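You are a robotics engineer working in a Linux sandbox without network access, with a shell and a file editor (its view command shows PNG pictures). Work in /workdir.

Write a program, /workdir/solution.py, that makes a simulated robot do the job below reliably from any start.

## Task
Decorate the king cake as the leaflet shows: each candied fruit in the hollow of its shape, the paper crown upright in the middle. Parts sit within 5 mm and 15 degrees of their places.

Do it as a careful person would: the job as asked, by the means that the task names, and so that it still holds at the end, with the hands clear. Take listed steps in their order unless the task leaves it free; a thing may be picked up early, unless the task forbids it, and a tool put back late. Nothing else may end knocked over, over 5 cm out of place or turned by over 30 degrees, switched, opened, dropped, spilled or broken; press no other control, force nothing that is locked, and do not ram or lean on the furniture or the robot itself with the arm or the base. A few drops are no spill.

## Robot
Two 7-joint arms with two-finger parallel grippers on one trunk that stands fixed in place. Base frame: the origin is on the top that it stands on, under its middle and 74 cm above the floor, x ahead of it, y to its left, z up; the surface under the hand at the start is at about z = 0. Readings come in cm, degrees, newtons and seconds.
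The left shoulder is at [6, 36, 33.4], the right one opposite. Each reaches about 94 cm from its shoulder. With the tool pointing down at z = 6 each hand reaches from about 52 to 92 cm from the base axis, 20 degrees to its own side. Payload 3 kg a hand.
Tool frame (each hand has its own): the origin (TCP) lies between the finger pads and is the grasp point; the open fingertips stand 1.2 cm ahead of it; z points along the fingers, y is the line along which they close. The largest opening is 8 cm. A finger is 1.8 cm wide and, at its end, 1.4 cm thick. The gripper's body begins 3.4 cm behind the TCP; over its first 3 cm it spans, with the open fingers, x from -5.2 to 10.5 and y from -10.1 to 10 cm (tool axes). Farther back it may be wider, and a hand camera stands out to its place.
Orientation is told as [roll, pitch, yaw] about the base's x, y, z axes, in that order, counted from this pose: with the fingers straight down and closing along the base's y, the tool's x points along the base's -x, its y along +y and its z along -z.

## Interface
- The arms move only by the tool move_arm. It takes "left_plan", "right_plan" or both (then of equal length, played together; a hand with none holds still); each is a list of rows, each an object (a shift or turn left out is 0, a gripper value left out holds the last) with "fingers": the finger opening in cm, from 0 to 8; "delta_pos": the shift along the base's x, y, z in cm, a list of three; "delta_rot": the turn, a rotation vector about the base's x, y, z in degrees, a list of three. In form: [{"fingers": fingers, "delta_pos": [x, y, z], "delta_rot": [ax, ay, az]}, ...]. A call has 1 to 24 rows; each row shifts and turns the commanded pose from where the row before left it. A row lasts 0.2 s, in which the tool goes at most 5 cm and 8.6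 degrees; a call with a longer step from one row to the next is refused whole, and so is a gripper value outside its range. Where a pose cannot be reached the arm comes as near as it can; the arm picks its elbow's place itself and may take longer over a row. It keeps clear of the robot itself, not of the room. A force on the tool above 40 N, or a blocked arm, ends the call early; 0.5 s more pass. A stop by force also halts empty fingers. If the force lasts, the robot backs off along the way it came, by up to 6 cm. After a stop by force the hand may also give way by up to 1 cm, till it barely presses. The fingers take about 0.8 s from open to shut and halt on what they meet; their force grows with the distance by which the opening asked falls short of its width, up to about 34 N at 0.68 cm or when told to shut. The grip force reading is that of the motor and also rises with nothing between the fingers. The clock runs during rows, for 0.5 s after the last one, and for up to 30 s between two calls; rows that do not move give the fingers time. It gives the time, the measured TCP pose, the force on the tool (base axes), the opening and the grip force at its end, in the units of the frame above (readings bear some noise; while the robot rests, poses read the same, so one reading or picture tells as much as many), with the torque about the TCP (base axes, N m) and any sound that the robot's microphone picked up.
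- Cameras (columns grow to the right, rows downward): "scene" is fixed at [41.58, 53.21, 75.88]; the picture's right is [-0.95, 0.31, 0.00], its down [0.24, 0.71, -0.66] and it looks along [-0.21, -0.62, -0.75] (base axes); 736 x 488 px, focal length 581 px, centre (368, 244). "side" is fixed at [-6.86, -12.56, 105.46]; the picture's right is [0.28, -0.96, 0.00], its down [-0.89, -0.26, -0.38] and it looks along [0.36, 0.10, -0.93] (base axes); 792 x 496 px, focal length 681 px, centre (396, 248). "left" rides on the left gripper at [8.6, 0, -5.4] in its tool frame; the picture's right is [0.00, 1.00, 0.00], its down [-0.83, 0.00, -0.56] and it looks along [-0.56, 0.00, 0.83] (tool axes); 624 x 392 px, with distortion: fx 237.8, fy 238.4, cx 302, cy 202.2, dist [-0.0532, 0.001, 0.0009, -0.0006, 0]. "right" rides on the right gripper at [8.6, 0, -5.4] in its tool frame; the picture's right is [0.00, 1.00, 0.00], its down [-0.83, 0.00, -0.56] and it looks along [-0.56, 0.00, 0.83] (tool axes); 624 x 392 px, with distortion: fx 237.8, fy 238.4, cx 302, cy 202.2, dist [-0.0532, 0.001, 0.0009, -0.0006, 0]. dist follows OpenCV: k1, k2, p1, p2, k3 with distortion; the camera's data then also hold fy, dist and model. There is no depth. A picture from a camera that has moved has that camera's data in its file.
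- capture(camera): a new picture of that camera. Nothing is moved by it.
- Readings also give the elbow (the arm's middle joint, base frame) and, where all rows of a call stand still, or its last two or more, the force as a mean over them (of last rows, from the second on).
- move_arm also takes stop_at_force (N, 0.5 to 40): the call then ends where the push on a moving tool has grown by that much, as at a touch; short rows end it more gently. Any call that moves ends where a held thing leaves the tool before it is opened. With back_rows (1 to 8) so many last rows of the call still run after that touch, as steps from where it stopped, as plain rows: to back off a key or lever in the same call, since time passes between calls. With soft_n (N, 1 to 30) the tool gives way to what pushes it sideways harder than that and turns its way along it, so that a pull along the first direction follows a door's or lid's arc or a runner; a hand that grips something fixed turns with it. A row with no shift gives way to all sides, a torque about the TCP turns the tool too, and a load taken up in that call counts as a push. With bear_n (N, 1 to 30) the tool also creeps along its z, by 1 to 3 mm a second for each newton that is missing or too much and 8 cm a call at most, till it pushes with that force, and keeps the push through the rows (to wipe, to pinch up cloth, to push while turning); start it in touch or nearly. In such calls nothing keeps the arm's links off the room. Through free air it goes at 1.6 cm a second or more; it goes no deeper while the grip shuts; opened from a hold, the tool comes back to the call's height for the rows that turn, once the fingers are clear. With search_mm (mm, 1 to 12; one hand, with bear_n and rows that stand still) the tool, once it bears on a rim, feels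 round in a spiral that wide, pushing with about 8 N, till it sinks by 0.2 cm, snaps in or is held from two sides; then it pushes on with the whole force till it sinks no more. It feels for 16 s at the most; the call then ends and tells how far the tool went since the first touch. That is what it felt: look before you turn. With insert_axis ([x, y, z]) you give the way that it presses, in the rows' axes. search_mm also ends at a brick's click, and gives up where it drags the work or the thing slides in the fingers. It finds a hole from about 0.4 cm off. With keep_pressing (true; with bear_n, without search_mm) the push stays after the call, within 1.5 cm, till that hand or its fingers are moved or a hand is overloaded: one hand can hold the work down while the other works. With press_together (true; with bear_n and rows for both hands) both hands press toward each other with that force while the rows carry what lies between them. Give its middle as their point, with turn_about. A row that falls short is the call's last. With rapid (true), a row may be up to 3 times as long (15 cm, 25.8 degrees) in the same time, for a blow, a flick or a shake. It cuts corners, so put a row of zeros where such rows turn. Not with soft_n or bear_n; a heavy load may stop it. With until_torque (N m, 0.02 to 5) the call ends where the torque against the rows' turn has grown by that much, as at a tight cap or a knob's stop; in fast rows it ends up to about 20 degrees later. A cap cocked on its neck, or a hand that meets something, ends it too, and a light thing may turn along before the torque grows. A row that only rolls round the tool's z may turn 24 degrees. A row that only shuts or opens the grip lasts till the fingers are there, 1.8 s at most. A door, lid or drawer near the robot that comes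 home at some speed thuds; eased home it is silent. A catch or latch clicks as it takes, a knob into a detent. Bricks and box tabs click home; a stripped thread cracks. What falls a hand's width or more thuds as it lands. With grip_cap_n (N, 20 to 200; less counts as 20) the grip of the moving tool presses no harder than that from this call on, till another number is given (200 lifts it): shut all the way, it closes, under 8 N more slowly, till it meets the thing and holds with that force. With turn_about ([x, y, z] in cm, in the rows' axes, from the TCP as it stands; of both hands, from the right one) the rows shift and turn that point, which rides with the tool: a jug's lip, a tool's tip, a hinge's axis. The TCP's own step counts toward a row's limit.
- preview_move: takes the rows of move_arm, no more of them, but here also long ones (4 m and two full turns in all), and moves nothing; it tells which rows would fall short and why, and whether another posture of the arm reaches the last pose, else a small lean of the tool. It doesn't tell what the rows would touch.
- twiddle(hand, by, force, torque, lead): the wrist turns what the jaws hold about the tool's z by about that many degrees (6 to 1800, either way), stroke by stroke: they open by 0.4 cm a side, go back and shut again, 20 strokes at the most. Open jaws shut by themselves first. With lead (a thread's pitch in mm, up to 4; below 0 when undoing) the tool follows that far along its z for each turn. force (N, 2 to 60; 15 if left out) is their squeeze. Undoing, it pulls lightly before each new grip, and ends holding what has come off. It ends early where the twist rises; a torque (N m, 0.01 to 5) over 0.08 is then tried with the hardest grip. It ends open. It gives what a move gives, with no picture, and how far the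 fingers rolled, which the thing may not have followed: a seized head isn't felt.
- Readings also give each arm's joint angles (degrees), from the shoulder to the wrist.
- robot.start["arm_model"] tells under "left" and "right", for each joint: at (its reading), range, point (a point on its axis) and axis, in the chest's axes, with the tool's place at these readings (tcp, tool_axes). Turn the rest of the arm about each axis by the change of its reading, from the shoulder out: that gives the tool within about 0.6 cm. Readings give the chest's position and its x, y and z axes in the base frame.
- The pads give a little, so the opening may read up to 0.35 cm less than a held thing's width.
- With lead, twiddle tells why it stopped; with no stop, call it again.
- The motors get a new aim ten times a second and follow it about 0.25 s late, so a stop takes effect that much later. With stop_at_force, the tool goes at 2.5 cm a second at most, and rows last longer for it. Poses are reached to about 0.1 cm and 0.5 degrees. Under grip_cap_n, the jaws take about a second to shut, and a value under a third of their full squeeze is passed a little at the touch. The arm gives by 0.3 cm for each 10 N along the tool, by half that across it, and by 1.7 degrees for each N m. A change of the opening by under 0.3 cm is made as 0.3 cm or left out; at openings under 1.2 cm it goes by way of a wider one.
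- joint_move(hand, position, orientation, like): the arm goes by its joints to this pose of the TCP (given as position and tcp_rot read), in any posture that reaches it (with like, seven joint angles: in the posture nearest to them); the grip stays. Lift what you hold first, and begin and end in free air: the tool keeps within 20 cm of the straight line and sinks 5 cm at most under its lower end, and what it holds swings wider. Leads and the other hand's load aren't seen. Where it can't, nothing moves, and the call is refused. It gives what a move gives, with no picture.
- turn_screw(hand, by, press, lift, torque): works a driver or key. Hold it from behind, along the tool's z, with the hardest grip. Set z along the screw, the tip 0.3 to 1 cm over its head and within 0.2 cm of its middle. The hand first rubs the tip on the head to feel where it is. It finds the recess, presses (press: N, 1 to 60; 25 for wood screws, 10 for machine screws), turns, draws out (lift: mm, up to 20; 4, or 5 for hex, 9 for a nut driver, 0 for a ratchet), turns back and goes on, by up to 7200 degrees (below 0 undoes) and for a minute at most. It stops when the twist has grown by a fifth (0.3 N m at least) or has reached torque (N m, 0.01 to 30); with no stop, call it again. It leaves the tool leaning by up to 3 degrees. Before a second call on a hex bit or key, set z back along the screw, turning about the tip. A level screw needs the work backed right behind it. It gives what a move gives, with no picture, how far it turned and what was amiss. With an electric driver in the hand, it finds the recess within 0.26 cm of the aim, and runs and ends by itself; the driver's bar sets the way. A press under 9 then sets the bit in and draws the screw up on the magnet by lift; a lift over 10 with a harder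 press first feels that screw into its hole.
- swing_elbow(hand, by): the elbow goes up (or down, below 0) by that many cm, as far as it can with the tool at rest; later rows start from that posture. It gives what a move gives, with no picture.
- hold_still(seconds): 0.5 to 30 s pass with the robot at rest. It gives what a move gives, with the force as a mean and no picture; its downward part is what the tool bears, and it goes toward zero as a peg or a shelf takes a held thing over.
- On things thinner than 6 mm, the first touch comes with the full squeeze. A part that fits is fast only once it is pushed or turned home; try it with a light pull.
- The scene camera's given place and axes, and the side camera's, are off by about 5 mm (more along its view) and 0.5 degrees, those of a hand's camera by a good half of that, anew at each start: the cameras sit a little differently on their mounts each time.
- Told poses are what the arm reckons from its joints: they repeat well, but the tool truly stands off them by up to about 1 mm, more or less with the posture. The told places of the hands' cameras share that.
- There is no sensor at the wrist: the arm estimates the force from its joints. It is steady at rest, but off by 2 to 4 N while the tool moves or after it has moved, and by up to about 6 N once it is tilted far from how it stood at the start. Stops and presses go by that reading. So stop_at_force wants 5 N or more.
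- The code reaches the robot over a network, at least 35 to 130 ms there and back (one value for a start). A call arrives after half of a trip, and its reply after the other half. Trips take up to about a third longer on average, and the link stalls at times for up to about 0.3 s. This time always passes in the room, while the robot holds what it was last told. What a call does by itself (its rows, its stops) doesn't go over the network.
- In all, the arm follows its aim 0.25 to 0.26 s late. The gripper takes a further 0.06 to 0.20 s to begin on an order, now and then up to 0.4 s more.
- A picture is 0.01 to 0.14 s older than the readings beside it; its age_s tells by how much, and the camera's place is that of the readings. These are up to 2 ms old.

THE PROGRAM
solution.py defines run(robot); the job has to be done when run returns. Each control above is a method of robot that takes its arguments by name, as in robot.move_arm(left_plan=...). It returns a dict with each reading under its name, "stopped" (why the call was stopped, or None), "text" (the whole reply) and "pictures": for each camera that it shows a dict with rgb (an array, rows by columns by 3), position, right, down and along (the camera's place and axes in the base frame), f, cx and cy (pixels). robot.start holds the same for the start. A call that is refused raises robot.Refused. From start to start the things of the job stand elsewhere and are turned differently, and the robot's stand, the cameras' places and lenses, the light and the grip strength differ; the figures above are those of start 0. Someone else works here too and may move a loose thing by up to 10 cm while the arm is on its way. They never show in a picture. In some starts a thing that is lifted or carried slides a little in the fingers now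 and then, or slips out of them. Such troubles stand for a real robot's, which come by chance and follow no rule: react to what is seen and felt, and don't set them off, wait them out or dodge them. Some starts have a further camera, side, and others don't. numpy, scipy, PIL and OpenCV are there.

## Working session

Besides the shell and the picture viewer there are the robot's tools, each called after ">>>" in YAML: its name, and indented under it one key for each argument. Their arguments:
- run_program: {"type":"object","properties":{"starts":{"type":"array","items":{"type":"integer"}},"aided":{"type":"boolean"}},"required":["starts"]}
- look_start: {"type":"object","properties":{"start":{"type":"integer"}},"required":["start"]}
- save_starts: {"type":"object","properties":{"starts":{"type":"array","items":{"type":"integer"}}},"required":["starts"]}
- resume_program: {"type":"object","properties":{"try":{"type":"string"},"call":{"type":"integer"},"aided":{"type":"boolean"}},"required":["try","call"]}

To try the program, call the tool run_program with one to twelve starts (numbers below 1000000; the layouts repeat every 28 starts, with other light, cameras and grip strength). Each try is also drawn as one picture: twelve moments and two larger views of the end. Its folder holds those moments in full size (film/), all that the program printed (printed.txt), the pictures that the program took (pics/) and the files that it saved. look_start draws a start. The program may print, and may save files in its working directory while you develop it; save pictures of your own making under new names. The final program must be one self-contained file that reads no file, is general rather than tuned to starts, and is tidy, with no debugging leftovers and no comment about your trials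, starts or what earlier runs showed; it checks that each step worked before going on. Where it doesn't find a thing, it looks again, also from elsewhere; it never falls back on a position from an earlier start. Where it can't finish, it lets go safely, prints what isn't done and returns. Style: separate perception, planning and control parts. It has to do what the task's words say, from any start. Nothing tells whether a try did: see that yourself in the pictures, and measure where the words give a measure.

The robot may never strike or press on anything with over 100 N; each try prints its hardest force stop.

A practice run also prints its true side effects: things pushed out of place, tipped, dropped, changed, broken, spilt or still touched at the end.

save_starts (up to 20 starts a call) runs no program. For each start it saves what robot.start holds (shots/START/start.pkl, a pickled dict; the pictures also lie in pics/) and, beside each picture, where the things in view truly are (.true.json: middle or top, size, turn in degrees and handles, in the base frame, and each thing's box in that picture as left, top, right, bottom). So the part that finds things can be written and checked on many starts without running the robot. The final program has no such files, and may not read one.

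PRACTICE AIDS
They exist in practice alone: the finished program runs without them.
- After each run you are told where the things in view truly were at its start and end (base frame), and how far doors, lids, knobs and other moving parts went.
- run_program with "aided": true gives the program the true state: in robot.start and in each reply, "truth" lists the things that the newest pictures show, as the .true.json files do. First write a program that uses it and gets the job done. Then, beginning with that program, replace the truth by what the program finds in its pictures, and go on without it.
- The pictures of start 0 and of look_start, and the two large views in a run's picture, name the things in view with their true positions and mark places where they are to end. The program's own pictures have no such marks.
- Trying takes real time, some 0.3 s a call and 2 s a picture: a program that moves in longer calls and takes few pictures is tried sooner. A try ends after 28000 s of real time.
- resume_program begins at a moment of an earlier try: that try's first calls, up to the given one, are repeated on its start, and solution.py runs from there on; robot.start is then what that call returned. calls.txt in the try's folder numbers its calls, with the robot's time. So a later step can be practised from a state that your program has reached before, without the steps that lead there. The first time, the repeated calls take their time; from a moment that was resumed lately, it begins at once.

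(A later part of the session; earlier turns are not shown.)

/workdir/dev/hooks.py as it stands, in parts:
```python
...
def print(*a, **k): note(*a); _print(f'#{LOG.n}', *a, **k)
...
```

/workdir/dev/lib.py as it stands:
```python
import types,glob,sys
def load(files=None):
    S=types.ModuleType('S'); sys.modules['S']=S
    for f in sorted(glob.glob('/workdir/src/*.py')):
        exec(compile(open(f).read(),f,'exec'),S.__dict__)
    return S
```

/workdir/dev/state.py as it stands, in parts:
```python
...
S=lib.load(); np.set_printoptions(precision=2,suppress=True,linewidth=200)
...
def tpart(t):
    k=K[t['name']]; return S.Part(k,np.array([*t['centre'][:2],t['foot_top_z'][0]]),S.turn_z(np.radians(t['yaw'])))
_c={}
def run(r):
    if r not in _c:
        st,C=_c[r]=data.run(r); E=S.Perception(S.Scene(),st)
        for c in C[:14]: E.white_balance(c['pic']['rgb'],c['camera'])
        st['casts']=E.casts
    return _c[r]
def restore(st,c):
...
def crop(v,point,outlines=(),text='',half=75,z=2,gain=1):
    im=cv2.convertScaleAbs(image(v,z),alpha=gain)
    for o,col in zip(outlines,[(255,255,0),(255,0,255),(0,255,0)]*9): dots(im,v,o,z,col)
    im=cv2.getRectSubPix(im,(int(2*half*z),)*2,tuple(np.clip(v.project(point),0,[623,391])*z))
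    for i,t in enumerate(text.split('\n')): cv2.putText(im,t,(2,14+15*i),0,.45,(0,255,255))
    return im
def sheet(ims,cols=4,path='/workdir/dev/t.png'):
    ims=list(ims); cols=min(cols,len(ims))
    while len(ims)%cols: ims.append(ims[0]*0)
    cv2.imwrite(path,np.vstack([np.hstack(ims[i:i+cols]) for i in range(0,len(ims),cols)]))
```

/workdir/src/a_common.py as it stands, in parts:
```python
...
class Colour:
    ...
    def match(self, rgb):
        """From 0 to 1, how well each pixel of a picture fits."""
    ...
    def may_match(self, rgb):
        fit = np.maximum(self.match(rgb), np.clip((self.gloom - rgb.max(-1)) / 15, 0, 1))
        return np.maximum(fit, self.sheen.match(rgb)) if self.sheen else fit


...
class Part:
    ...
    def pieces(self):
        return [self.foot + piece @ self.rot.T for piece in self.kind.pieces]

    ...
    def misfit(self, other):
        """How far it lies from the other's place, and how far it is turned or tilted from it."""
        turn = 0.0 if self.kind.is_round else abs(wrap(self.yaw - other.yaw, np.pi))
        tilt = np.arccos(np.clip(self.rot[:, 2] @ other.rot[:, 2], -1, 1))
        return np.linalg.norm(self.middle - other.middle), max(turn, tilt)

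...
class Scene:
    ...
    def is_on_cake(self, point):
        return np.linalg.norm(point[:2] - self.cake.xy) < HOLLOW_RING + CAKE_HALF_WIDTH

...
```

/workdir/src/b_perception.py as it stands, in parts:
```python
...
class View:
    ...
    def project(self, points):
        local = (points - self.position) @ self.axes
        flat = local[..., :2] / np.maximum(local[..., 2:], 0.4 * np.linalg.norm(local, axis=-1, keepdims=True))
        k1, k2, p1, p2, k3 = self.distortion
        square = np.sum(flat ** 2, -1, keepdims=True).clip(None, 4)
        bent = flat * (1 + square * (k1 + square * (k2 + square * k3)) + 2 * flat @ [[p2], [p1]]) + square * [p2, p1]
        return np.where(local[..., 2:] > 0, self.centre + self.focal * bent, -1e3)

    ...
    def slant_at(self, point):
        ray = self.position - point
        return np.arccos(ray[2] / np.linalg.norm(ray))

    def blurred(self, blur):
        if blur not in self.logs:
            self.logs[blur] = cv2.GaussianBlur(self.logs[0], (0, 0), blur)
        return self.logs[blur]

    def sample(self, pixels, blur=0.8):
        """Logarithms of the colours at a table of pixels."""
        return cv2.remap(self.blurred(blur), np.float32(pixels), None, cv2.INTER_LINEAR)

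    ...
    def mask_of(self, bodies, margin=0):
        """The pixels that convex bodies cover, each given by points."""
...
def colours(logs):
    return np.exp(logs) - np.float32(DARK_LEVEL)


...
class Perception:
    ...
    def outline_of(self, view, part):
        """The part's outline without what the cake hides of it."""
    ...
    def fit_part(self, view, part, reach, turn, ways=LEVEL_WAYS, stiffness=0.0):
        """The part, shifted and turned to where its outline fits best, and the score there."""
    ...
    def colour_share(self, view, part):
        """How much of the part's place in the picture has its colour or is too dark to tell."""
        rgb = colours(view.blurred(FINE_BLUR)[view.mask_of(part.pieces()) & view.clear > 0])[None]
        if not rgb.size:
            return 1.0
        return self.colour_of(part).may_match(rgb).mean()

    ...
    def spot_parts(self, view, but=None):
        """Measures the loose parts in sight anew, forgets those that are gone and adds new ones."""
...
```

```bash
cd /workdir && cat src/b_perception.py
```

```text
# ======================================================================================
# Perception
# ======================================================================================

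WOOD = Colour((22, 38), (0.32, 0.68), (25, 300))
BARE_WOOD = Colour((28, 44), (0.25, 0.7), (25, 300))        # to tell it from brown things that stand on it
WHITE = Colour((-200, 200), (-1, 0.28), (70, 300))
CRUMB = Colour((31, 58), (0.28, 0.8))
CRUST = Colour((6, 32), (0.56, 2))
COLOURS_ON_CAKE = {ORANGE: Colour((11, 34), (0.76, 2)),     # to tell it from the crumb
                   CROWN: Colour((28, 52), (0.36, 2))}      # its thin wall, from above against the plate
PALE_GOLD = Colour((24, 56), (0.27, 2))                     # the crown where it mirrors a dish
WOOD_TINT = np.array([0.26, 0.0, -0.43])    # logarithms of red, green and blue over green, under white light
DARK_LEVEL = 12.0       # added to pixel values so that their logarithms stay calm in the dark
MOUNT_SPREAD = np.array([0.3, 0.3, 0.4, 0.006, 0.006, 0.006])
TABLE_SPAN = ((-10, 90), (-130, 100))
LEVEL_WAYS = np.eye(3)[:2]
COARSE_BLUR, FINE_BLUR = 1.6, 0.8
CLEAR_OUTLINE, FAINT_OUTLINE = 0.33, 0.24


class View:
    """A picture with its camera's pose and lens. The correction of the pose is shared and may change."""

    def __init__(self, picture, camera, correction, gains):
        self.camera, self.correction = camera, correction
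        self.told_position = np.array(picture["position"], float)
        self.told_axes = np.column_stack([picture["right"], picture["down"], picture["along"]])
        self.focal = np.array([picture["f"], picture.get("fy", picture["f"])])
        self.centre = np.array([picture["cx"], picture["cy"]]) - 0.5    # counted from the first pixel's middle
        self.distortion = np.array(picture.get("dist", np.zeros(5)), float)
        self.logs = {0: np.log(np.float32(picture["rgb"] * gains) + DARK_LEVEL)}
        self.clear = np.pad(np.ones(np.array(picture["rgb"].shape[:2]) - 6, np.uint8), 3)

    @property
    def position(self):
        return self.told_position + self.told_axes @ self.correction[:3]

    @property
    def axes(self):
        return self.told_axes @ Rotation.from_rotvec(self.correction[3:]).as_matrix()

    def project(self, points):
        local = (points - self.position) @ self.axes
        flat = local[..., :2] / np.maximum(local[..., 2:], 0.4 * np.linalg.norm(local, axis=-1, keepdims=True))
        k1, k2, p1, p2, k3 = self.distortion
        square = np.sum(flat ** 2, -1, keepdims=True).clip(None, 4)
        bent = flat * (1 + square * (k1 + square * (k2 + square * k3)) + 2 * flat @ [[p2], [p1]]) + square * [p2, p1]
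        return np.where(local[..., 2:] > 0, self.centre + self.focal * bent, -1e3)

    def point_at(self, pixel, level):
        """Where the pixel's ray meets a height."""
        flat = cv2.undistortPoints(((pixel - self.centre) / self.focal).reshape(1, 1, 2), np.eye(3), self.distortion)
        ray = self.axes @ np.append(flat, 1)
        return self.position + ray * (level - self.position[2]) / min(ray[2], -1e-3)

    def scale_at(self, point):
        """Pixels to the cm."""
        return self.focal[0] / max((point - self.position) @ self.axes[:, 2], 1.0)

    def slant_at(self, point):
        ray = self.position - point
        return np.arccos(ray[2] / np.linalg.norm(ray))

    def blurred(self, blur):
        if blur not in self.logs:
            self.logs[blur] = cv2.GaussianBlur(self.logs[0], (0, 0), blur)
        return self.logs[blur]

    def sample(self, pixels, blur=0.8):
        """Logarithms of the colours at a table of pixels."""
        return cv2.remap(self.blurred(blur), np.float32(pixels), None, cv2.INTER_LINEAR)

    def shows(self, pixels):
        return mask_at(self.clear, pixels)

    def mask_of(self, bodies, margin=0):
        """The pixels that convex bodies cover, each given by points."""
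        mask = np.zeros_like(self.clear)
        for body in bodies:
            pixels = self.project(body)
            pixels = pixels[pixels[:, 0] != -1e3]
            if len(pixels):
                cv2.fillConvexPoly(mask, cv2.convexHull(np.int32(np.round(pixels * 16))), 1, shift=4)
        return cv2.dilate(mask, np.ones((2 * margin + 1,) * 2, np.uint8))


def colours(logs):
    return np.exp(logs) - np.float32(DARK_LEVEL)


def mask_at(mask, pixels):
    column, row = np.moveaxis(np.clip(np.round(pixels), 0, np.array(mask.shape[::-1]) - 1).astype(int), -1, 0)
    return mask[row, column] > 0


def finger_bodies(opening):
    """The pad and the shank of each finger, in the tool frame."""
    def section(z, inner, outer, half_width):
        return [(x, opening / 2 + y, z) for x in (-half_width, half_width) for y in (inner, outer)]
    pad = section(FINGERTIP, 0, 1.4, FINGER_HALF_WIDTH) + section(-0.7, 0, 1.5, FINGER_HALF_WIDTH)
    shank = section(-0.4, 0.7, 1.6, FINGER_HALF_WIDTH) + section(-3.4, 1.3, 3.4, 1.2)
    return [np.array(body) * [1, side, 1] for body in (pad, shank) for side in (-1, 1)]


# ---- patterns of colour, seen from above -------------------------------------------------

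def grid(xs, ys, level=0.0):
    return np.stack(np.meshgrid(xs, ys, [level], indexing="ij"), -1)[:, :, 0]


def from_above(views, points, colour):
    """How well each point of a grid has the colour, as a mean over the views that show it."""
    total, count = 0.0, 0
    for view in views:
        pixels = view.project(points)
        shown = view.shows(pixels)
        total, count = total + shown * colour.match(colours(view.sample(pixels))), count + shown
    return np.float32(total / np.maximum(count, 1))


@dataclass(frozen=True)
class Pattern:
    """How a flat thing looks: regions(points in its frame) gives each colour's share of the points."""
    regions: callable
    level: float
    radius: float

    def scores(self, views, xs, ys, yaws):
        """How well it fits at each yaw and place, from -1 to 1."""
        step = xs[1] - xs[0]
        pad = int(self.radius / step) + 1
        around = grid(*[np.arange(-pad, pad + 1) * step] * 2)
        points = grid(*[axis[0] + np.arange(-pad, len(axis) + pad) * step for axis in (xs, ys)], self.level)
        evidence, scores = {}, np.zeros((len(yaws), len(xs), len(ys)))
        for score, yaw in zip(scores, yaws):
            regions = {colour: share / share.sum() for colour, share in self.regions(around @ turn_z(yaw)).items()}
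            for colour, share in regions.items():
                if colour not in evidence:
                    evidence[colour] = from_above(views, points, colour)
                kernel = share - (sum(regions.values()) - share) / (len(regions) - 1)
                score += cv2.filter2D(evidence[colour], -1, kernel)[pad:-pad, pad:-pad] / len(regions)
        return scores

    def find(self, views, span, yaws, step, apart_from=()):
        """Its best pose within a span of x and y, not on the given flats, and the score there."""
        for _ in range(2):
            xs, ys = (np.arange(low, high + step, step) for low, high in span)
            scores = self.scores(views, xs, ys, yaws)
            for flat in apart_from:
                scores[:, np.linalg.norm(grid(xs, ys)[..., :2] - flat.xy, axis=2) < self.radius] = -1
            turn, row, column = np.unravel_index(scores.argmax(), scores.shape)
            best = Flat(np.array([xs[row], ys[column]]), yaws[turn])
            span, step = best.xy[:, None] + [-1.5 * step, 1.5 * step], step / 3
            yaws = best.yaw + np.linspace(-0.75, 0.75, 7) * (yaws[1] - yaws[0])
        return best, scores.max()


def ramp(depth):
    """The share of a grid's cell that lies within an edge, at that depth from it."""
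    return np.clip(depth / 0.4 + 0.5, 0, 1)


def dish_regions(points):
    over = np.abs(points[..., :2]) - np.array(DISH_SIZE) / 2 + 2
    outside = np.linalg.norm(np.maximum(over, 0), axis=-1) + np.minimum(over.max(-1), 0) - 2
    return {WHITE: ramp(-outside) * ramp(outside + 2.5), WOOD: ramp(outside) * ramp(2 - outside)}


def leaflet_regions(points):
    behind, within = points[..., 0], LEAFLET_WIDTH / 2 - np.abs(points[..., 1])
    sheet = ramp(behind) * ramp(within)
    near = ramp(behind + 2) * ramp(1.5 - behind) * ramp(within + 4)
    return {WHITE: sheet * near, WOOD: (1 - sheet) * near}


def cake_regions(points):
    hollows = 0
    for seat in cake_seats(Flat(np.zeros(2), 0.0))[:-1]:
        length, width, squareness = seat.kind.hollow
        local = ((points - seat.foot) @ seat.rot)[..., :2] / [length / 2, width / 2]
        hollows = hollows + ramp((1 - np.linalg.norm(local, squareness, axis=-1)) * width / 2)
    ring = ramp(CAKE_HALF_WIDTH - 0.8 - np.abs(np.linalg.norm(points, axis=-1) - HOLLOW_RING))
    return {CRUMB: hollows, CRUST: ring * (1 - hollows)}


DISH_PATTERN = Pattern(dish_regions, DISH_RIM - 0.2, 15.5)
LEAFLET_PATTERN = Pattern(leaflet_regions, 0.0, LEAFLET_WIDTH / 2 + 5)
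CAKE_PATTERN = Pattern(cake_regions, HOLLOW_RIM, HOLLOW_RING + CAKE_HALF_WIDTH)


# ---- outlines ----------------------------------------------------------------------------

@dataclass
class Outline:
    """Points of a thing that lie on its outline in a view, with the outward normals in the picture."""
    view: View
    colour: Colour
    points: np.ndarray
    normals: np.ndarray
    share: float            # how much of the whole outline they stand for
    decoy: Colour = None    # edges against this colour may belong to something else

    @classmethod
    def of(cls, view, pieces, colour, count=48):
        """The outline of a body of convex pieces, as far as the picture shows it."""
        points, normals = [], []
        for piece in pieces:
            pixels = view.project(piece)
            loop = cv2.convexHull(np.float32(pixels), returnPoints=False)[:, 0]
            loop = np.append(loop, loop[0])
            sides = np.diff(pixels[loop], axis=0)
            run = np.append(0, np.cumsum(np.linalg.norm(sides, axis=1) + 1e-6))
            stations = np.linspace(0, run[-1], 2 * max(count // len(pieces), 10) + 1)[1::2]
            points.append(np.column_stack([np.interp(stations, run, axis) for axis in piece[loop].T]))
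            normals.append((sides[:, ::-1] * [1, -1] / np.diff(run)[:, None])[np.searchsorted(run, stations) - 1])
        points, normals = np.vstack(points), np.vstack(normals)
        whole = cls(view, colour, points, normals, 1.0)
        if len(pieces) > 1:
            whole = replace(whole.only(~mask_at(view.mask_of(pieces), view.project(points) + 2 * normals)), share=1.0)
        return whole.only(view.shows(view.project(whole.points) + whole.normals))

    def only(self, keep):
        return replace(self, points=self.points[keep], normals=self.normals[keep],
                       share=self.share * keep.sum() / max(len(keep), 1))

    def scores(self, shifts, blur):
        """For each shift, how clearly an edge with the thing's colour on its inner side runs along it."""
        if len(self.points) < 4:
            return np.zeros(len(shifts))
        pixels, step = self.view.project(self.points + shifts[:, None]), 1.3 * blur * self.normals
        deep, inner, outer, far = (self.view.sample(pixels + times * step, blur) for times in (-2, -1, 1, 2))
        jump = inner - outer
        contrast = np.linalg.norm(jump - 0.5 * jump.mean(-1, keepdims=True), axis=-1)
        belongs = self.colour.may_match(colours(deep))
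        if self.decoy:
            belongs = belongs * (1 - self.decoy.match(colours(far)))
        return np.mean(belongs * contrast / (contrast + 0.25), axis=1)

    def best_shift(self, directions, reach, blur, stiffness=0.0):
        """The shift within reach along the directions that fits best, and its score."""
        steps = np.linspace(-reach, reach, 2 * int(reach * self.view.scale_at(self.points.mean(0)) / blur + 1.5) + 1)
        shifts = np.stack(np.meshgrid(*[steps] * len(directions)), -1).reshape(-1, len(directions)) @ directions
        scores = self.scores(shifts, blur)
        best = np.argmax(scores - stiffness * np.sum(shifts ** 2, 1))
        return shifts[best], scores[best]


def hollow_rim(seat):
    rim = oval(*seat.kind.hollow)
    return seat.foot + (rim + (HOLLOW_RIM - HOLLOW_FLOOR - 0.04 * rim[:, :1] ** 2) * UP) @ seat.rot.T


def cake_hull(cake):
    outer = 2 * (HOLLOW_RING + CAKE_HALF_WIDTH)
    return cake.to_base(layered(outer, outer, [(0, 1), (3.5, 1), (5, 0.9), (CAKE_TOP, 0.75)]))


def dish_floor(dish):
    return dish.to_base(oval(DISH_SIZE[0] - 2, DISH_SIZE[1] - 2, 8) + DISH_FLOOR * UP)


def leaflet_hull(leaflet):
    top = LEAFLET_HEIGHT * np.array([np.tan(LEAFLET_LEAN), 0, 1])
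    return leaflet.to_base([share * top + [0, y, 0] for share in np.linspace(0, 1, 6)
                            for y in np.linspace(-0.52, 0.52, 9) * LEAFLET_WIDTH])


# ---- the scene ---------------------------------------------------------------------------

class Perception:
    """Keeps the scene up to date from pictures."""

    def __init__(self, scene, start):
        self.scene = scene
        self.corrections = {camera: np.zeros(6) for camera in start["pictures"]}
        self.casts = {camera: [] for camera in start["pictures"]}
        self.sightings = []     # view, point in the cake's frame and pixel, for the hand cameras' calibration

    def view(self, picture, camera, reply):
        view = View(picture, camera, self.corrections[camera], self.white_balance(picture["rgb"], camera))
        if camera in HANDS:
            position, rot = tool_pose(reply, camera)
            fingers = [position + body @ rot.T for body in finger_bodies(reply[f"{camera}_opening"])]
            view.clear[view.mask_of(fingers) > 0] = 0
            view.clear[int(0.945 * len(view.clear)):] = 0
        return view

    def white_balance(self, rgb, camera):
        """Gains that undo the camera's colour cast, judged by the wood in its pictures so far."""
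        rgb = cv2.resize(np.float32(rgb), None, fx=0.125, fy=0.125, interpolation=cv2.INTER_AREA)
        wood = rgb[(WOOD.match(rgb) > 0.3) & (rgb.max(-1) < 245) & (rgb.min(-1) > 20)]
        if len(wood) > 0.15 * rgb[..., 0].size:
            self.casts[camera].append(np.median(np.log(wood / wood[:, 1:2]), 0) - WOOD_TINT)
        return np.exp(-np.median(self.casts[camera] or [np.zeros(3)], 0))

    # ---- the table ----

    def map_table(self, views):
        """Finds the leaflet, the dishes and the table's edges in the hands' views."""
        views = [view for view in views if view.camera in HANDS]
        if self.scene.cake:
            self.find_leaflet(views)
            self.find_dishes(views)
        self.find_edges(views)

    def find_edges(self, views):
        """The table reaches as far as its top has been seen."""
        xs, ys = (np.arange(low, high, 1.0) for low, high in TABLE_SPAN)
        wood = from_above(views, grid(xs, ys), WOOD) > 0.7
        labels, count = ndimage.label(ndimage.binary_opening(wood, np.ones((4, 4))))
        rows, columns = np.nonzero((labels > 0) & (np.bincount(labels.ravel())[labels] > 150))
        if not count or not len(rows):
            return
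        self.scene.far_edge, self.scene.right_edge = xs[rows.max()], ys[columns.min()]
        if self.scene.dishes:
            beside = max(dish.to_base(oval(*DISH_SIZE, 8))[:, 1].max() for dish in self.scene.dishes)
            lane = xs[(xs > CLUTTER_FRONT + 2) & (xs < self.scene.cake.xy[0] + PLATE_RADIUS - 2)]
            bare = from_above(views, grid(lane, ys), BARE_WOOD) > 0.7
            taken = ndimage.binary_opening(~bare & (ys > beside + 1), np.ones((4, 4))).any(0)
            self.scene.left_edge = ys[taken].min(initial=ys[-1]) - 1

    def find_leaflet(self, views):
        x, y = self.scene.cake.xy
        leaflet, score = LEAFLET_PATTERN.find(views, ((x + 5, x + 35), (y - 25, y + 25)),
                                              np.radians(np.arange(-30, 31, 3)), 0.6)
        if score > 0.35:
            self.scene.leaflets = [leaflet]

    def find_dishes(self, views):
        x, y = self.scene.cake.xy
        self.scene.dishes = []
        while len(self.scene.dishes) < 2:
            dish, score = DISH_PATTERN.find(views, ((x - 22, x + 22), (y - 50, y + 50)),
                                            np.radians(np.arange(0, 180, 6)), 0.6, self.scene.dishes)
            if score < 0.5:
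                break
            self.scene.dishes.append(dish)

    def follow_dishes(self, view):
        """Finds those dishes anew that the view shows."""
        for dish in self.scene.dishes:
            if view.slant_at(np.append(dish.xy, 0)) < np.radians(35):
                others = [other for other in self.scene.dishes if other is not dish]
                seen, score = DISH_PATTERN.find([view], dish.xy[:, None] + [-12, 12],
                                                np.radians(np.arange(0, 180, 6)), 0.6, others)
                if score > 0.5 and np.abs(seen.to_base(oval(*DISH_SIZE)) - dish.to_base(oval(*DISH_SIZE))).max() > 1:
                    dish.xy, dish.yaw = seen.xy, seen.yaw

    # ---- the cake ----

    def find_cake(self, views, near=None):
        """Looks for the ring of hollows, all over the table or near a place."""
        span, yaws = TABLE_SPAN, np.radians(np.arange(-60, 60, 4))
        if near:
            span, yaws = near.xy[:, None] + [-13, 13], near.yaw + yaws / (2 if self.landmark_parts() else 1)
        cake, score = CAKE_PATTERN.find(views, span, yaws, 0.4 if near else 0.6)
        if score > 0.2:
            self.scene.put_cake(cake)
        return score > 0.2

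    def landmark_parts(self):
        return [part for part in self.scene.parts if self.scene.is_on_cake(part.foot)]

    def sight_cake(self, view, reach):
        """The empty hollows and the fruits that are in plain view: where each is expected, its shift, its score."""
        fruits = [part for part in self.landmark_parts() if part.kind is not CROWN]
        marks = [(part.middle, self.outline_of(view, part)) for part in fruits]
        marks += [(hollow_rim(seat).mean(0), Outline.of(view, [hollow_rim(seat)], CRUMB))
                  for seat in self.scene.seats[:-1] if all(part.misfit(seat)[0] > 2.5 for part in fruits)]
        found = []
        for point, outline in marks:
            if outline.share > 0.7 and view.slant_at(point) < np.radians(55):
                shift, _ = outline.best_shift(LEVEL_WAYS, reach, COARSE_BLUR)
                more, score = replace(outline, points=outline.points + shift).best_shift(LEVEL_WAYS, 0.2, FINE_BLUR)
                found.append((point, shift + more, score))
        return found

    def fit_cake(self, view, calibrate):
        """Refines the cake's pose. To calibrate, it fits the hand cameras' mounts too, to all such views."""
        cake = self.scene.cake
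        fresh = [(view, cake.to_local(point), view.project(point + shift))
                 for point, shift, score in self.sight_cake(view, 1.0) if score > FAINT_OUTLINE]
        if len(fresh) < 6:
            return False
        self.sightings = self.sightings + [fresh] if calibrate else []
        groups = [(group[0][0], np.array([s[1] for s in group]), np.array([s[2] for s in group]))
                  for group in self.sightings or [fresh]]
        mounts = [self.corrections[hand] for hand in HANDS if calibrate]

        def misses(values):
            for mount, correction in zip(mounts, values[3:].reshape(-1, 6)):
                mount[:] = correction * MOUNT_SPREAD
            pose = Flat(values[:2], values[2])
            return np.concatenate([(seen.project(pose.to_base(points)) - pixels).ravel()
                                   for seen, points, pixels in groups] + [values[3:]])

        first = np.concatenate([cake.xy, [cake.yaw], *(mount / MOUNT_SPREAD for mount in mounts)])
        best = least_squares(misses, first, loss="soft_l1").x
        self.scene.put_cake(Flat(best[:2], best[2]))
        return np.median(np.abs(misses(best))) < 1.5

    def cake_has_moved(self, view):
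        marks = self.sight_cake(view, 0.6)
        steady = [score > FAINT_OUTLINE and np.linalg.norm(shift) < 0.35 for _, shift, score in marks]
        return len(marks) >= 3 and np.mean(steady) < 0.3

    # ---- the parts ----

    def colour_of(self, part):
        if self.scene.rests_on_cake(part):
            return COLOURS_ON_CAKE.get(part.kind, part.kind.colour)
        return PALE_GOLD if part.kind is CROWN and self.scene.dish_under(part.foot) else part.kind.colour

    def outline_of(self, view, part):
        """The part's outline without what the cake hides of it."""
        outline = Outline.of(view, part.pieces(), self.colour_of(part), 96 if part.kind is CROWN else 48)
        rays, hidden = view.position - outline.points, np.zeros(len(outline.points), bool)
        for level, half_width in ((HOLLOW_RIM, CAKE_HALF_WIDTH - 1.2), (3.2, CAKE_HALF_WIDTH)):
            way = rays * np.maximum(level - outline.points[:, 2:], 0) / rays[:, 2:]
            from_middle = np.linalg.norm((outline.points + way)[:, :2] - self.scene.cake.xy, axis=1)
            hidden |= (np.linalg.norm(way[:, :2], axis=1) > 0.4) & (np.abs(from_middle - HOLLOW_RING) < half_width)
        by_sugar = part.kind is ORANGE and self.scene.rests_on_cake(part)
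        return replace(outline.only(~hidden), decoy=WHITE if by_sugar else None)

    def fit_part(self, view, part, reach, turn, ways=LEVEL_WAYS, stiffness=0.0):
        """The part, shifted and turned to where its outline fits best, and the score there."""
        coarse_turns = np.linspace(-1, 1, 2 * int(turn / 0.2 + 0.5) + 1) * min(turn, part.kind.period / 2)
        stages = ((reach, COARSE_BLUR, coarse_turns, stiffness),
                  (0.2, FINE_BLUR, np.linspace(-0.12, 0.12, 7), stiffness))
        for reach, blur, turns, stiffness in stages:
            tries = []
            for angle in turns if part.kind.period and len(turns) > 1 else [0.0]:
                turned = replace(part, rot=part.rot @ turn_z(angle))
                outline = self.outline_of(view, turned)
                if outline.share > 0.25:
                    shift, score = outline.best_shift(ways, reach, blur, stiffness)
                    tries.append((replace(turned, foot=turned.foot + shift), score))
            if not tries:
                return part, 0.0
            part, score = max(tries, key=lambda fit: fit[1])
        return part, score

    @staticmethod
    def doubt(view, part):
        return 0.03 + 0.004 * np.linalg.norm(view.position - part.middle) / np.cos(view.slant_at(part.middle)) ** 2

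    def measure(self, view, part, reach=0.8, turn=0.4):
        """Fits the part near where it is known to be and blends the result in. False if it is not there."""
        seen, score = self.fit_part(view, part, reach, turn)
        if score < FAINT_OUTLINE or not self.is_there(view, seen):
            return False
        old, new = min(part.doubt, 10) + 0.05, self.doubt(view, seen)
        weight = 1.0 if seen.misfit(part)[0] > 2 * (old + new) else old ** 2 / (old ** 2 + new ** 2)
        part.foot = part.foot + weight * (seen.foot - part.foot)
        part.rot = Rotation.from_rotvec(weight * turns_between(part.rot, seen.rot)).as_matrix() @ part.rot
        part.doubt = new * np.sqrt(weight)
        return True

    def colour_share(self, view, part):
        """How much of the part's place in the picture has its colour or is too dark to tell."""
        rgb = colours(view.blurred(FINE_BLUR)[view.mask_of(part.pieces()) & view.clear > 0])[None]
        if not rgb.size:
            return 1.0
        return self.colour_of(part).may_match(rgb).mean()

    def is_there(self, view, part):
        return self.colour_share(view, part) > 0.3

    def is_in_sight(self, view, part):
        return (np.linalg.norm(view.position - part.middle) < 50 and view.slant_at(part.middle) < np.radians(58)
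                and self.outline_of(view, part).share > 0.65)

    def spot_parts(self, view, but=None):
        """Measures the loose parts in sight anew, forgets those that are gone and adds new ones."""
        parts = self.scene.parts
        missed = [part for part in parts if part is not but and not self.scene.is_on_cake(part.foot)
                  and self.is_in_sight(view, part) and not self.measure(view, part, 0.6, 0.2)]
        covered = [cake_hull(self.scene.cake), *map(leaflet_hull, self.scene.leaflets)]
        free = view.clear & ~view.mask_of(covered + [part.points() for part in parts if part not in missed], 3)
        fresh = self.new_parts(view, CROWN, free)      # first, since its wall can pass for an orange
        free = free & ~view.mask_of([part.points() for part in missed + fresh if part.kind is CROWN], 3)
        fresh += [part for kind in FRUITS for part in self.new_parts(view, kind, free)]
        for part in missed:
            if self.colour_share(view, part) < 0.2 or any(
                    other.kind is part.kind and other.misfit(part)[0] < part.kind.length for other in fresh):
                parts.remove(part)
        parts += fresh

    def new_parts(self, view, kind, free):
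        """Parts of the kind among the blobs of its colour in the free pixels."""
        rgb = colours(view.blurred(FINE_BLUR))
        mask = kind.colour.match(rgb) > 0.5
        if kind is CROWN:
            mask = mask | (PALE_GOLD.match(rgb) > 0.5) & view.mask_of(map(dish_floor, self.scene.dishes))
        mask = cv2.morphologyEx(mask & free, cv2.MORPH_CLOSE, np.ones((5, 5) if kind is CROWN else (3, 3), np.uint8))
        found = []
        for blob in cv2.findContours(mask, cv2.RETR_EXTERNAL, cv2.CHAIN_APPROX_SIMPLE)[0]:
            moments = cv2.moments(cv2.convexHull(blob))
            if moments["m00"] < 25:
                continue
            guess = self.part_at(view, kind, np.array([moments["m10"], moments["m01"]]) / moments["m00"])
            size = cv2.contourArea(cv2.convexHull(np.float32(view.project(guess.points()))))
            if not (0.3 < moments["m00"] / size < 2.5 and self.scene.is_on_table(guess.foot)
                    and self.is_in_sight(view, guess)):
                continue
            part, score = self.fit_part(view, guess, 0.3 * kind.length, np.pi / 2)
            rivals = [other for other in self.scene.parts + found if other.kind is not kind]
            if (score > CLEAR_OUTLINE and self.colour_share(view, part) > 0.45 and not self.scene.is_on_cake(part.foot)
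                    and all(other.misfit(part)[0] > 1.2 for other in rivals + found)):
                found.append(replace(part, doubt=self.doubt(view, part)))
        return found

    def part_at(self, view, kind, pixel):
        level = 0.0
        for _ in range(2):
            middle = view.point_at(pixel, level + kind.height / 2)
            level = self.scene.level_under(middle)
        return Part(kind, middle - kind.height / 2 * UP, np.eye(3))

    def measure_held(self, view, pose, load):
        """The held part's pose in the tool frame, or None if it is not between the fingers."""
        position, rot = pose
        expected = Part(load.kind, position + rot @ load.foot, rot @ load.rot)
        across = np.cross(rot[:, 1], expected.middle - view.position)
        part, score = self.fit_part(view, expected, 1.0, 0.0, [across / np.linalg.norm(across)], stiffness=0.1)
        if score < FAINT_OUTLINE or not self.is_there(view, part):
            return None
        if part.misfit(expected)[0] < 0.15:
            return load
        return Part(load.kind, rot.T @ (part.foot - position), rot.T @ part.rot)
```

```bash
cd /workdir && cat src/d_control.py && sed -n 560,580p src/c_planning.py && cat dev/state.py && cat dev/build.sh
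```

```text
# ======================================================================================
# Control
# ======================================================================================

ROWS_PER_CALL = 24
TOUCH_FORCE = 7.0
LEAST_SQUEEZE = 1.0
DEEPER_BITES = (0.0, 0.15, 0.3)


class Mishap(Exception):
    """A step did not work as planned."""


class Blocked(Mishap):
    """A move did not get to its end."""


class Declined(Blocked):
    """The robot refused a move, and nothing has moved."""


class Slipped(Mishap):
    """The fingers have lost their part."""


def plan_rows(pose, points, rot, step):
    """Rows that lead from a pose straight through the points, turning on the way to the first."""
    position, turn, rows = pose[0], np.degrees(turns_between(pose[1], rot)), []
    for point in points:
        count = int(np.ceil(max(np.linalg.norm(point - position) / step, np.linalg.norm(turn) / 6, 0.01)))
        rows += [{"delta_pos": ((point - position) / count).tolist(), "delta_rot": (turn / count).tolist()}] * count
        position, turn = point, np.zeros(3)
    return rows


class Hands:
    """Moves the arms, works the fingers and keeps the latest readings."""

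    def __init__(self, robot):
        self.robot, self.reply = robot, robot.start
        self.aims = {hand: self.pose(hand) for hand in HANDS}

    def pose(self, hand):
        return tool_pose(self.reply, hand)

    def posture(self, hand):
        return np.radians(self.reply[f"{hand}_joint angles"])

    def opening(self, hand):
        return self.reply[f"{hand}_opening"]

    def squeeze(self, hand):
        return self.reply[f"{hand}_grip_force"]

    def is_holding(self, hand):
        """Whether the fingers squeeze something. A weak reading is confirmed by a second one at rest."""
        if self.squeeze(hand) <= LEAST_SQUEEZE / 2:
            self.call("hold_still", seconds=0.7)
        return self.squeeze(hand) > LEAST_SQUEEZE / 2

    def picture(self, camera):
        return self.robot.capture(camera=camera)["pictures"][camera]

    def move(self, hand, points, rot=None, step=2.5, feel=False):
        """Leads the TCP straight through the points; the turn is made on the way to the first."""
        rot = self.aims[hand][1] if rot is None else rot
        guard = {"stop_at_force": TOUCH_FORCE} if feel else {}

        def drive():
            rows = plan_rows(self.aims[hand], points, rot, step)
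            for first in range(0, len(rows), ROWS_PER_CALL):
                self.call("move_arm", **{f"{hand}_plan": rows[first:first + ROWS_PER_CALL]}, **guard)
                if self.reply["stopped"]:
                    break

        self.arrive(hand, points[-1], rot, drive)

    def joint_move(self, hand, position, rot, posture):
        orientation = Rotation.from_matrix(rot @ TOOL_DOWN).as_euler("xyz", degrees=True)
        self.arrive(hand, position, rot, lambda: self.call(
            "joint_move", hand=hand, position=position.tolist(), orientation=orientation.tolist(),
            like=np.degrees(posture).tolist()))

    def arrive(self, hand, position, rot, drive):
        """Drives to a pose and checks it. Where a loss is told but the fingers still hold, it drives on."""
        for _ in range(4):
            drive()
            there, there_rot = self.pose(hand)
            miss = np.linalg.norm(there - position) + 8 * np.linalg.norm(turns_between(there_rot, rot))
            stopped = self.reply["stopped"]
            self.aims[hand] = (position, rot) if miss < 0.4 and not stopped else (there, there_rot)
            if "left the tool" not in (stopped or ""):
                break
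            if not self.is_holding(hand):
                raise Slipped(f"the {hand} hand has lost its part")
        if miss > (0.4 if stopped else 1.0):
            raise Blocked(f"the {hand} hand did not get there: {stopped or 'it fell short'}")

    def set_fingers(self, hand, opening):
        """Orders an opening, and once more if a stop has halted the empty fingers."""
        for _ in range(2):
            if abs(self.opening(hand) - opening) > 0.05:
                self.call("move_arm", **{f"{hand}_plan": [{"fingers": round(float(opening), 2)}]})
            if not self.reply["stopped"] or self.is_holding(hand):
                return

    def grip_gently(self, hand, kind, span):
        """Shuts the fingers just under the span, a little tighter at each try, till they hold the part."""
        wide = self.opening(hand)
        for deeper in DEEPER_BITES:
            self.set_fingers(hand, span - kind.bite - deeper)
            if self.squeeze(hand) > LEAST_SQUEEZE:
                return
            self.set_fingers(hand, wide)
        raise Mishap("the fingers met nothing")

    def call(self, control, **arguments):
        try:
            self.reply = getattr(self.robot, control)(**arguments)
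        except self.robot.Refused as refusal:
            raise Declined(f"{control} was refused: {refusal}") from refusal
    def relays(self, parts, seats, postures):
        """Transfers to free spots from where another hold brings the part to a seat."""
        for spot in self.free_spots(parts[0].kind):
            for onward in self.transfers([spot], seats, postures)[:1]:
                yield from (replace(option, onward=onward.cost) for option in self.transfers(parts, [spot], postures))

    def clearings(self, parts, seats, postures):
        """Transfers to free spots of other loose parts that are in the way of a hold on one of the parts."""
        others = [part for part in self.scene.parts if part not in parts and not self.scene.is_seated(part)]
        unhindered = copy(self)
        unhindered.scene = replace(self.scene, parts=[part for part in self.scene.parts if part not in others])
        wishes = itertools.chain(unhindered.transfers(parts, seats, postures), unhindered.relays(parts, seats, postures))
        for wish, other in itertools.product(itertools.islice(wishes, 4), others):
            if self.way_gap(wish.pick, wish.part, [part_solid(other)]) < 0.1:
                spots = self.free_spots(other.kind, wish.part)
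                yield from (replace(option, onward=wish.cost) for option in self.transfers([other], spots, postures))

    def options(self, parts, seats, postures):
        """Transfers that get the work on: straight to a seat, by way of a free spot, or making room."""
        awkward = []
        for plan in (self.transfers, self.relays, self.clearings):
import sys,time,pickle; sys.path.insert(0,'/workdir/dev')
import lib,data,cv2,numpy as np
from dataclasses import replace
S=lib.load(); np.set_printoptions(precision=2,suppress=True,linewidth=200)
K={'candied orange':S.ORANGE,'candied cherry':S.CHERRY,'candied fig':S.FIG,'candied pumpkin strip':S.STRIP,'paper crown':S.CROWN}
N={k.name:k for k in S.LEAFLET_STEPS}
def tpart(t):
    k=K[t['name']]; return S.Part(k,np.array([*t['centre'][:2],t['foot_top_z'][0]]),S.turn_z(np.radians(t['yaw'])))
_c={}
def run(r):
    if r not in _c:
        st,C=_c[r]=data.run(r); E=S.Perception(S.Scene(),st)
        for c in C[:14]: E.white_balance(c['pic']['rgb'],c['camera'])
        st['casts']=E.casts
    return _c[r]
def restore(st,c):
    s=c['scene']; sc=S.Scene()
    if s['cake']: sc.put_cake(S.Flat(*s['cake']))
    sc.parts=[S.Part(N[n],f.copy(),R.copy(),d) for n,f,R,d in s['parts']]; sc.dishes=[S.Flat(*d) for d in s['dishes']]; sc.leaflets=[S.Flat(*d) for d in s['leaflets']]
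    sc.far_edge,sc.right_edge,sc.left_edge=s['edges']; E=S.Perception(sc,st)
    for k,v in s['corr'].items(): E.corrections[k][:]=v
    if 'casts' in s: E.casts.update({k:list(v) for k,v in s['casts'].items()})
    elif 'casts' in st: E.casts={k:list(v) for k,v in st['casts'].items()}
    E.loads={h:S.Part(N[n],f,R) for h,(n,f,R) in s['loads'].items()}
    return sc,E,(E.view(c['pic'],c['camera'],c['read']) if 'pic' in c else None)
def at(r,n):
    st,C=run(r); c=next(c for c in C if c['n']>=n); return (c,)+restore(st,c)
def image(v,z=1.): return cv2.resize(np.uint8(S.colours(v.logs[0])+.5)[:,:,::-1].copy(),None,fx=z,fy=z,interpolation=cv2.INTER_CUBIC)
def dots(im,v,P,z=1.,col=(255,255,0)):
    for u in v.project(P): cv2.circle(im,tuple(np.int32((u+.5)*z)),1,col,-1)
def crop(v,point,outlines=(),text='',half=75,z=2,gain=1):
    im=cv2.convertScaleAbs(image(v,z),alpha=gain)
    for o,col in zip(outlines,[(255,255,0),(255,0,255),(0,255,0)]*9): dots(im,v,o,z,col)
    im=cv2.getRectSubPix(im,(int(2*half*z),)*2,tuple(np.clip(v.project(point),0,[623,391])*z))
    for i,t in enumerate(text.split('\n')): cv2.putText(im,t,(2,14+15*i),0,.45,(0,255,255))
    return im
def sheet(ims,cols=4,path='/workdir/dev/t.png'):
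    ims=list(ims); cols=min(cols,len(ims))
    while len(ims)%cols: ims.append(ims[0]*0)
    cv2.imwrite(path,np.vstack([np.hstack(ims[i:i+cols]) for i in range(0,len(ims),cols)]))
#!/bin/bash
# usage: build.sh final | dev
cd /workdir; cat src/*.py > solution.py
[ $1 = dev ] && cat dev/hooks.py >> solution.py
python3 -m py_compile solution.py && wc -l solution.py
```

```bash
cd /workdir/dev && cat > /tmp/ph3.py <<'E'
from state import *
import state
L={'037_start112':[92,86],'034_start107':[112,270,279,170],'034_start81':[286,288,151],'034_start86':[126,297],'034_start85':[42],'034_start93':[204],'034_start95':[103,157],'034_start105':[200],'034_start84':[298],'037_start116':[233],'034_start83':[261]}
ims=[]
for r,ns in L.items():
    st,C=run(r)
    for c in C:
        if c['n'] not in ns: continue
        sc,E,v=restore(st,c); before=list(sc.parts); E.spot_parts(v)
        T=[tpart(t) for t in c['truth'] if t['name'] in K]
        for p in sc.parts:
            if p not in before and not any(t.kind is p.kind and t.misfit(p)[0]<1.5 for t in T):
                _,score=E.fit_part(v,p,0.1,0.0)
                px=v.project(p.middle)
                print(r,c['n'],p.kind.name,np.round(p.foot,1),'score %.2f share %.2f'%(score,E.colour_share(v,p)),'slant %.0f dist %.0f'%(np.degrees(v.slant_at(p.middle)),np.linalg.norm(v.position-p.middle)),px.round(),c['stack'][-4:])
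                ims.append(crop(v,p.middle,[E.outline_of(v,p).points],f'{r[4:]} {c["n"]}\n{p.kind.name} {score:.2f}',half=55,z=2))
    state._c.clear()
sheet(ims,6)
E
OMP_NUM_THREADS=1 PYTHONPATH=.:$PYTHONPATH python3 /tmp/ph3.py
```

```text
037_start112 86 orange [ -2.8 -10.6   0. ] score 0.46 share 0.50 slant 55 dist 46 [  9. 226.] ['look_at', 'look_from', 'look', 'picture']
037_start112 92 orange [ 21.4 -55.9   0. ] score 0.47 share 1.00 slant 54 dist 22 [ 16. 183.] ['pick_up', 'sight', 'look', 'picture']
034_start107 112 orange [  5.1 -12.8   0. ] score 0.48 share 1.00 slant 54 dist 29 [605.  98.] ['pick_up', 'sight', 'look', 'picture']
034_start107 170 orange [ 29.4 -15.8   0. ] score 0.38 share 0.71 slant 47 dist 24 [299. 302.] ['pick_up', 'sight', 'look', 'picture']
034_start107 270 orange [  4.6 -11.1   0. ] score 0.44 share 1.00 slant 55 dist 43 [609. 138.] ['look_at', 'look_from', 'look', 'picture']
034_start107 279 orange [  6.2 -13.    0. ] score 0.40 share 0.99 slant 21 dist 16 [332. 331.] ['pick_up', 'sight', 'look', 'picture']
034_start81 151 orange [ 43.9 -17.1   0.4] score 0.35 share 0.48 slant 55 dist 26 [141. 249.] ['pick_up', 'sight', 'look', 'picture']
034_start81 286 orange [ 38.9 -58.2   0. ] score 0.43 share 1.00 slant 33 dist 21 [322. 193.] ['pick_up', 'sight', 'look', 'picture']
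034_start81 288 orange [ 39.7 -58.7   0. ] score 0.41 share 0.96 slant 48 dist 16 [344. 257.] ['pick_up', 'sight', 'look', 'picture']
034_start86 126 orange [2.2 9.1 0. ] score 0.46 share 0.81 slant 54 dist 32 [608.  56.] ['pick_up', 'sight', 'look', 'picture']
034_start86 297 orange [ 28.1 -37.5   0. ] score 0.40 share 0.99 slant 26 dist 16 [348. 288.] ['pick_up', 'sight', 'look', 'picture']
034_start85 42 orange [ 37.8 -49.7   0. ] score 0.39 share 1.00 slant 54 dist 22 [ 66. 349.] ['pick_up', 'sight', 'look', 'picture']
034_start93 204 orange [ 31.8 -76.5   0. ] score 0.40 share 0.57 slant 41 dist 17 [274. 372.] ['pick_up', 'sight', 'look', 'picture']
034_start95 103 orange [ 32.6 -73.2   0. ] score 0.43 share 0.72 slant 39 dist 17 [339. 362.] ['pick_up', 'sight', 'look', 'picture']
034_start95 157 orange [ 34.8 -68.    0. ] score 0.37 share 0.77 slant 39 dist 17 [346. 360.] ['pick_up', 'sight', 'look', 'picture']
034_start105 200 orange [ 40.3 -61.3   0. ] score 0.35 share 0.96 slant 53 dist 15 [318. 282.] ['pick_up', 'sight', 'look', 'picture']
034_start84 298 orange [34.6 15.1  0.4] score 0.37 share 1.00 slant 32 dist 12 [300. 192.] ['pick_up', 'sight', 'look', 'picture']
037_start116 233 orange [ 37.2 -40.    0. ] score 0.45 share 0.99 slant 26 dist 18 [317. 125.] ['pick_up', 'sight', 'look', 'picture']
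034_start83 261 fig [ 56.6 -18.9   0. ] score 0.35 share 1.00 slant 50 dist 15 [ 25. 103.] ['pick_up', 'sight', 'look', 'picture']
```

View /workdir/dev/t.png

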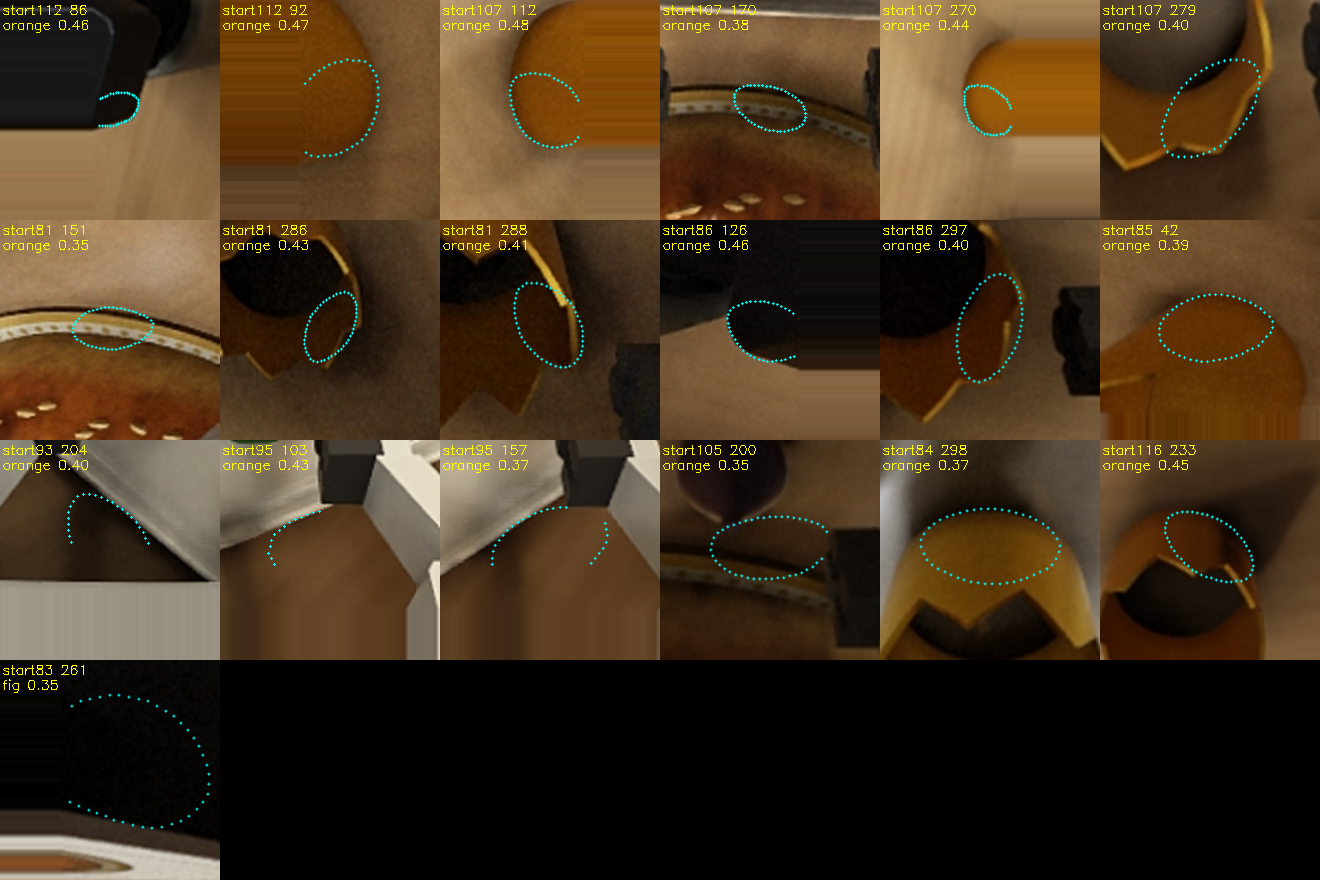

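```bash
cd /workdir/dev && ls ../runs | tail -30 && cat > /tmp/ph4.py <<'E'
from state import *
import state,sys,pickle
def feats(E,v,p):
    o=E.outline_of(v,p); px=v.project(o.points)[None]; st=1.3*0.8*o.normals
    deep,inner,outer,far,ffar=(v.sample(px+t*st,0.8) for t in (-2,-1,1,2,4))
    j=inner-outer; con=np.linalg.norm(j-0.5*j.mean(-1,keepdims=True),axis=-1)
    per=(o.colour.may_match(S.colours(deep))*con/(con+.25))[0]
    rgb=S.colours(v.blurred(0.8)[v.mask_of(p.pieces())&v.clear>0])[None]
    return dict(score=per.mean(),q25=np.quantile(per,.25),q33=np.quantile(per,.33),low=(per<0.15).mean(),oshare=o.share,
      around=o.colour.match(S.colours(ffar)).mean(),share=E.colour_share(v,p),strict=o.colour.match(rgb).mean(),bright=np.median(rgb.max(-1)),
      slant=np.degrees(v.slant_at(p.middle)),dist=np.linalg.norm(v.position-p.middle))
out=[]
for r in sys.argv[2:]:
    st,C=run(r); n=0
    for c in C:
        if c['camera'] not in S.HANDS or not c['scene']['dishes'] or c['scene']['loads']: continue
        if not any(w in c['stack'] for w in ('sight','look_round','survey')): continue
        T=[tpart(t) for t in c['truth'] if t['name'] in K]
        for mode in (0,1):
            sc,E,v=restore(st,c)
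            if mode:
                n+=1
                if n%3 and 'survey' not in c['stack']: continue
                sc.parts=[p for p in sc.parts if sc.is_on_cake(p.foot)]
            before=list(sc.parts); E.spot_parts(v)
            for p in sc.parts:
                if p in before: continue
                ok=any(t.kind is p.kind and t.misfit(p)[0]<1.5 for t in T)
                cr=[np.linalg.norm((q.foot-p.foot)[:2]) for q in sc.parts if q.kind is S.CROWN and q is not p]
                out.append(dict(run=r,n=c['n'],mode=mode,kind=p.kind.name,ok=ok,foot=p.foot,rot=p.rot,crown=min(cr,default=99),survey='survey' in c['stack'],**feats(E,v,p)))
    state._c.clear(); print(r,len(out),flush=True)
    pickle.dump(out,open(sys.argv[1],'wb'))
E
export OMP_NUM_THREADS=1 PYTHONPATH=.:$PYTHONPATH
(python3 /tmp/ph4.py /tmp/phA.pkl 037_start112 037_start116 034_start107 034_start81 034_start86 034_start85 034_start74 > /tmp/a.log 2>&1 &
python3 /tmp/ph4.py /tmp/phB.pkl 034_start93 034_start95 034_start105 034_start84 034_start83 034_start80 034_start82 > /tmp/b.log 2>&1 & wait); cat /tmp/a.log /tmp/b.log
```

```text
031_start63
032_start103
032_start56
032_start68
032_start69
032_start70
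032_start71
032_start72
032_start73
032_start74
032_start76
032_start78
032_start87
033_start87
034_start105
034_start107
034_start74
034_start80
034_start81
034_start82
034_start83
034_start84
034_start85
034_start86
034_start93
034_start95
035_start74
036_start74
037_start112
037_start116
037_start112 164
037_start116 346
034_start107 474
034_start81 600
034_start86 736
034_start85 868
034_start74 1015
034_start93 137
034_start95 261
034_start105 363
034_start84 495
034_start83 622
034_start80 744
034_start82 870
```

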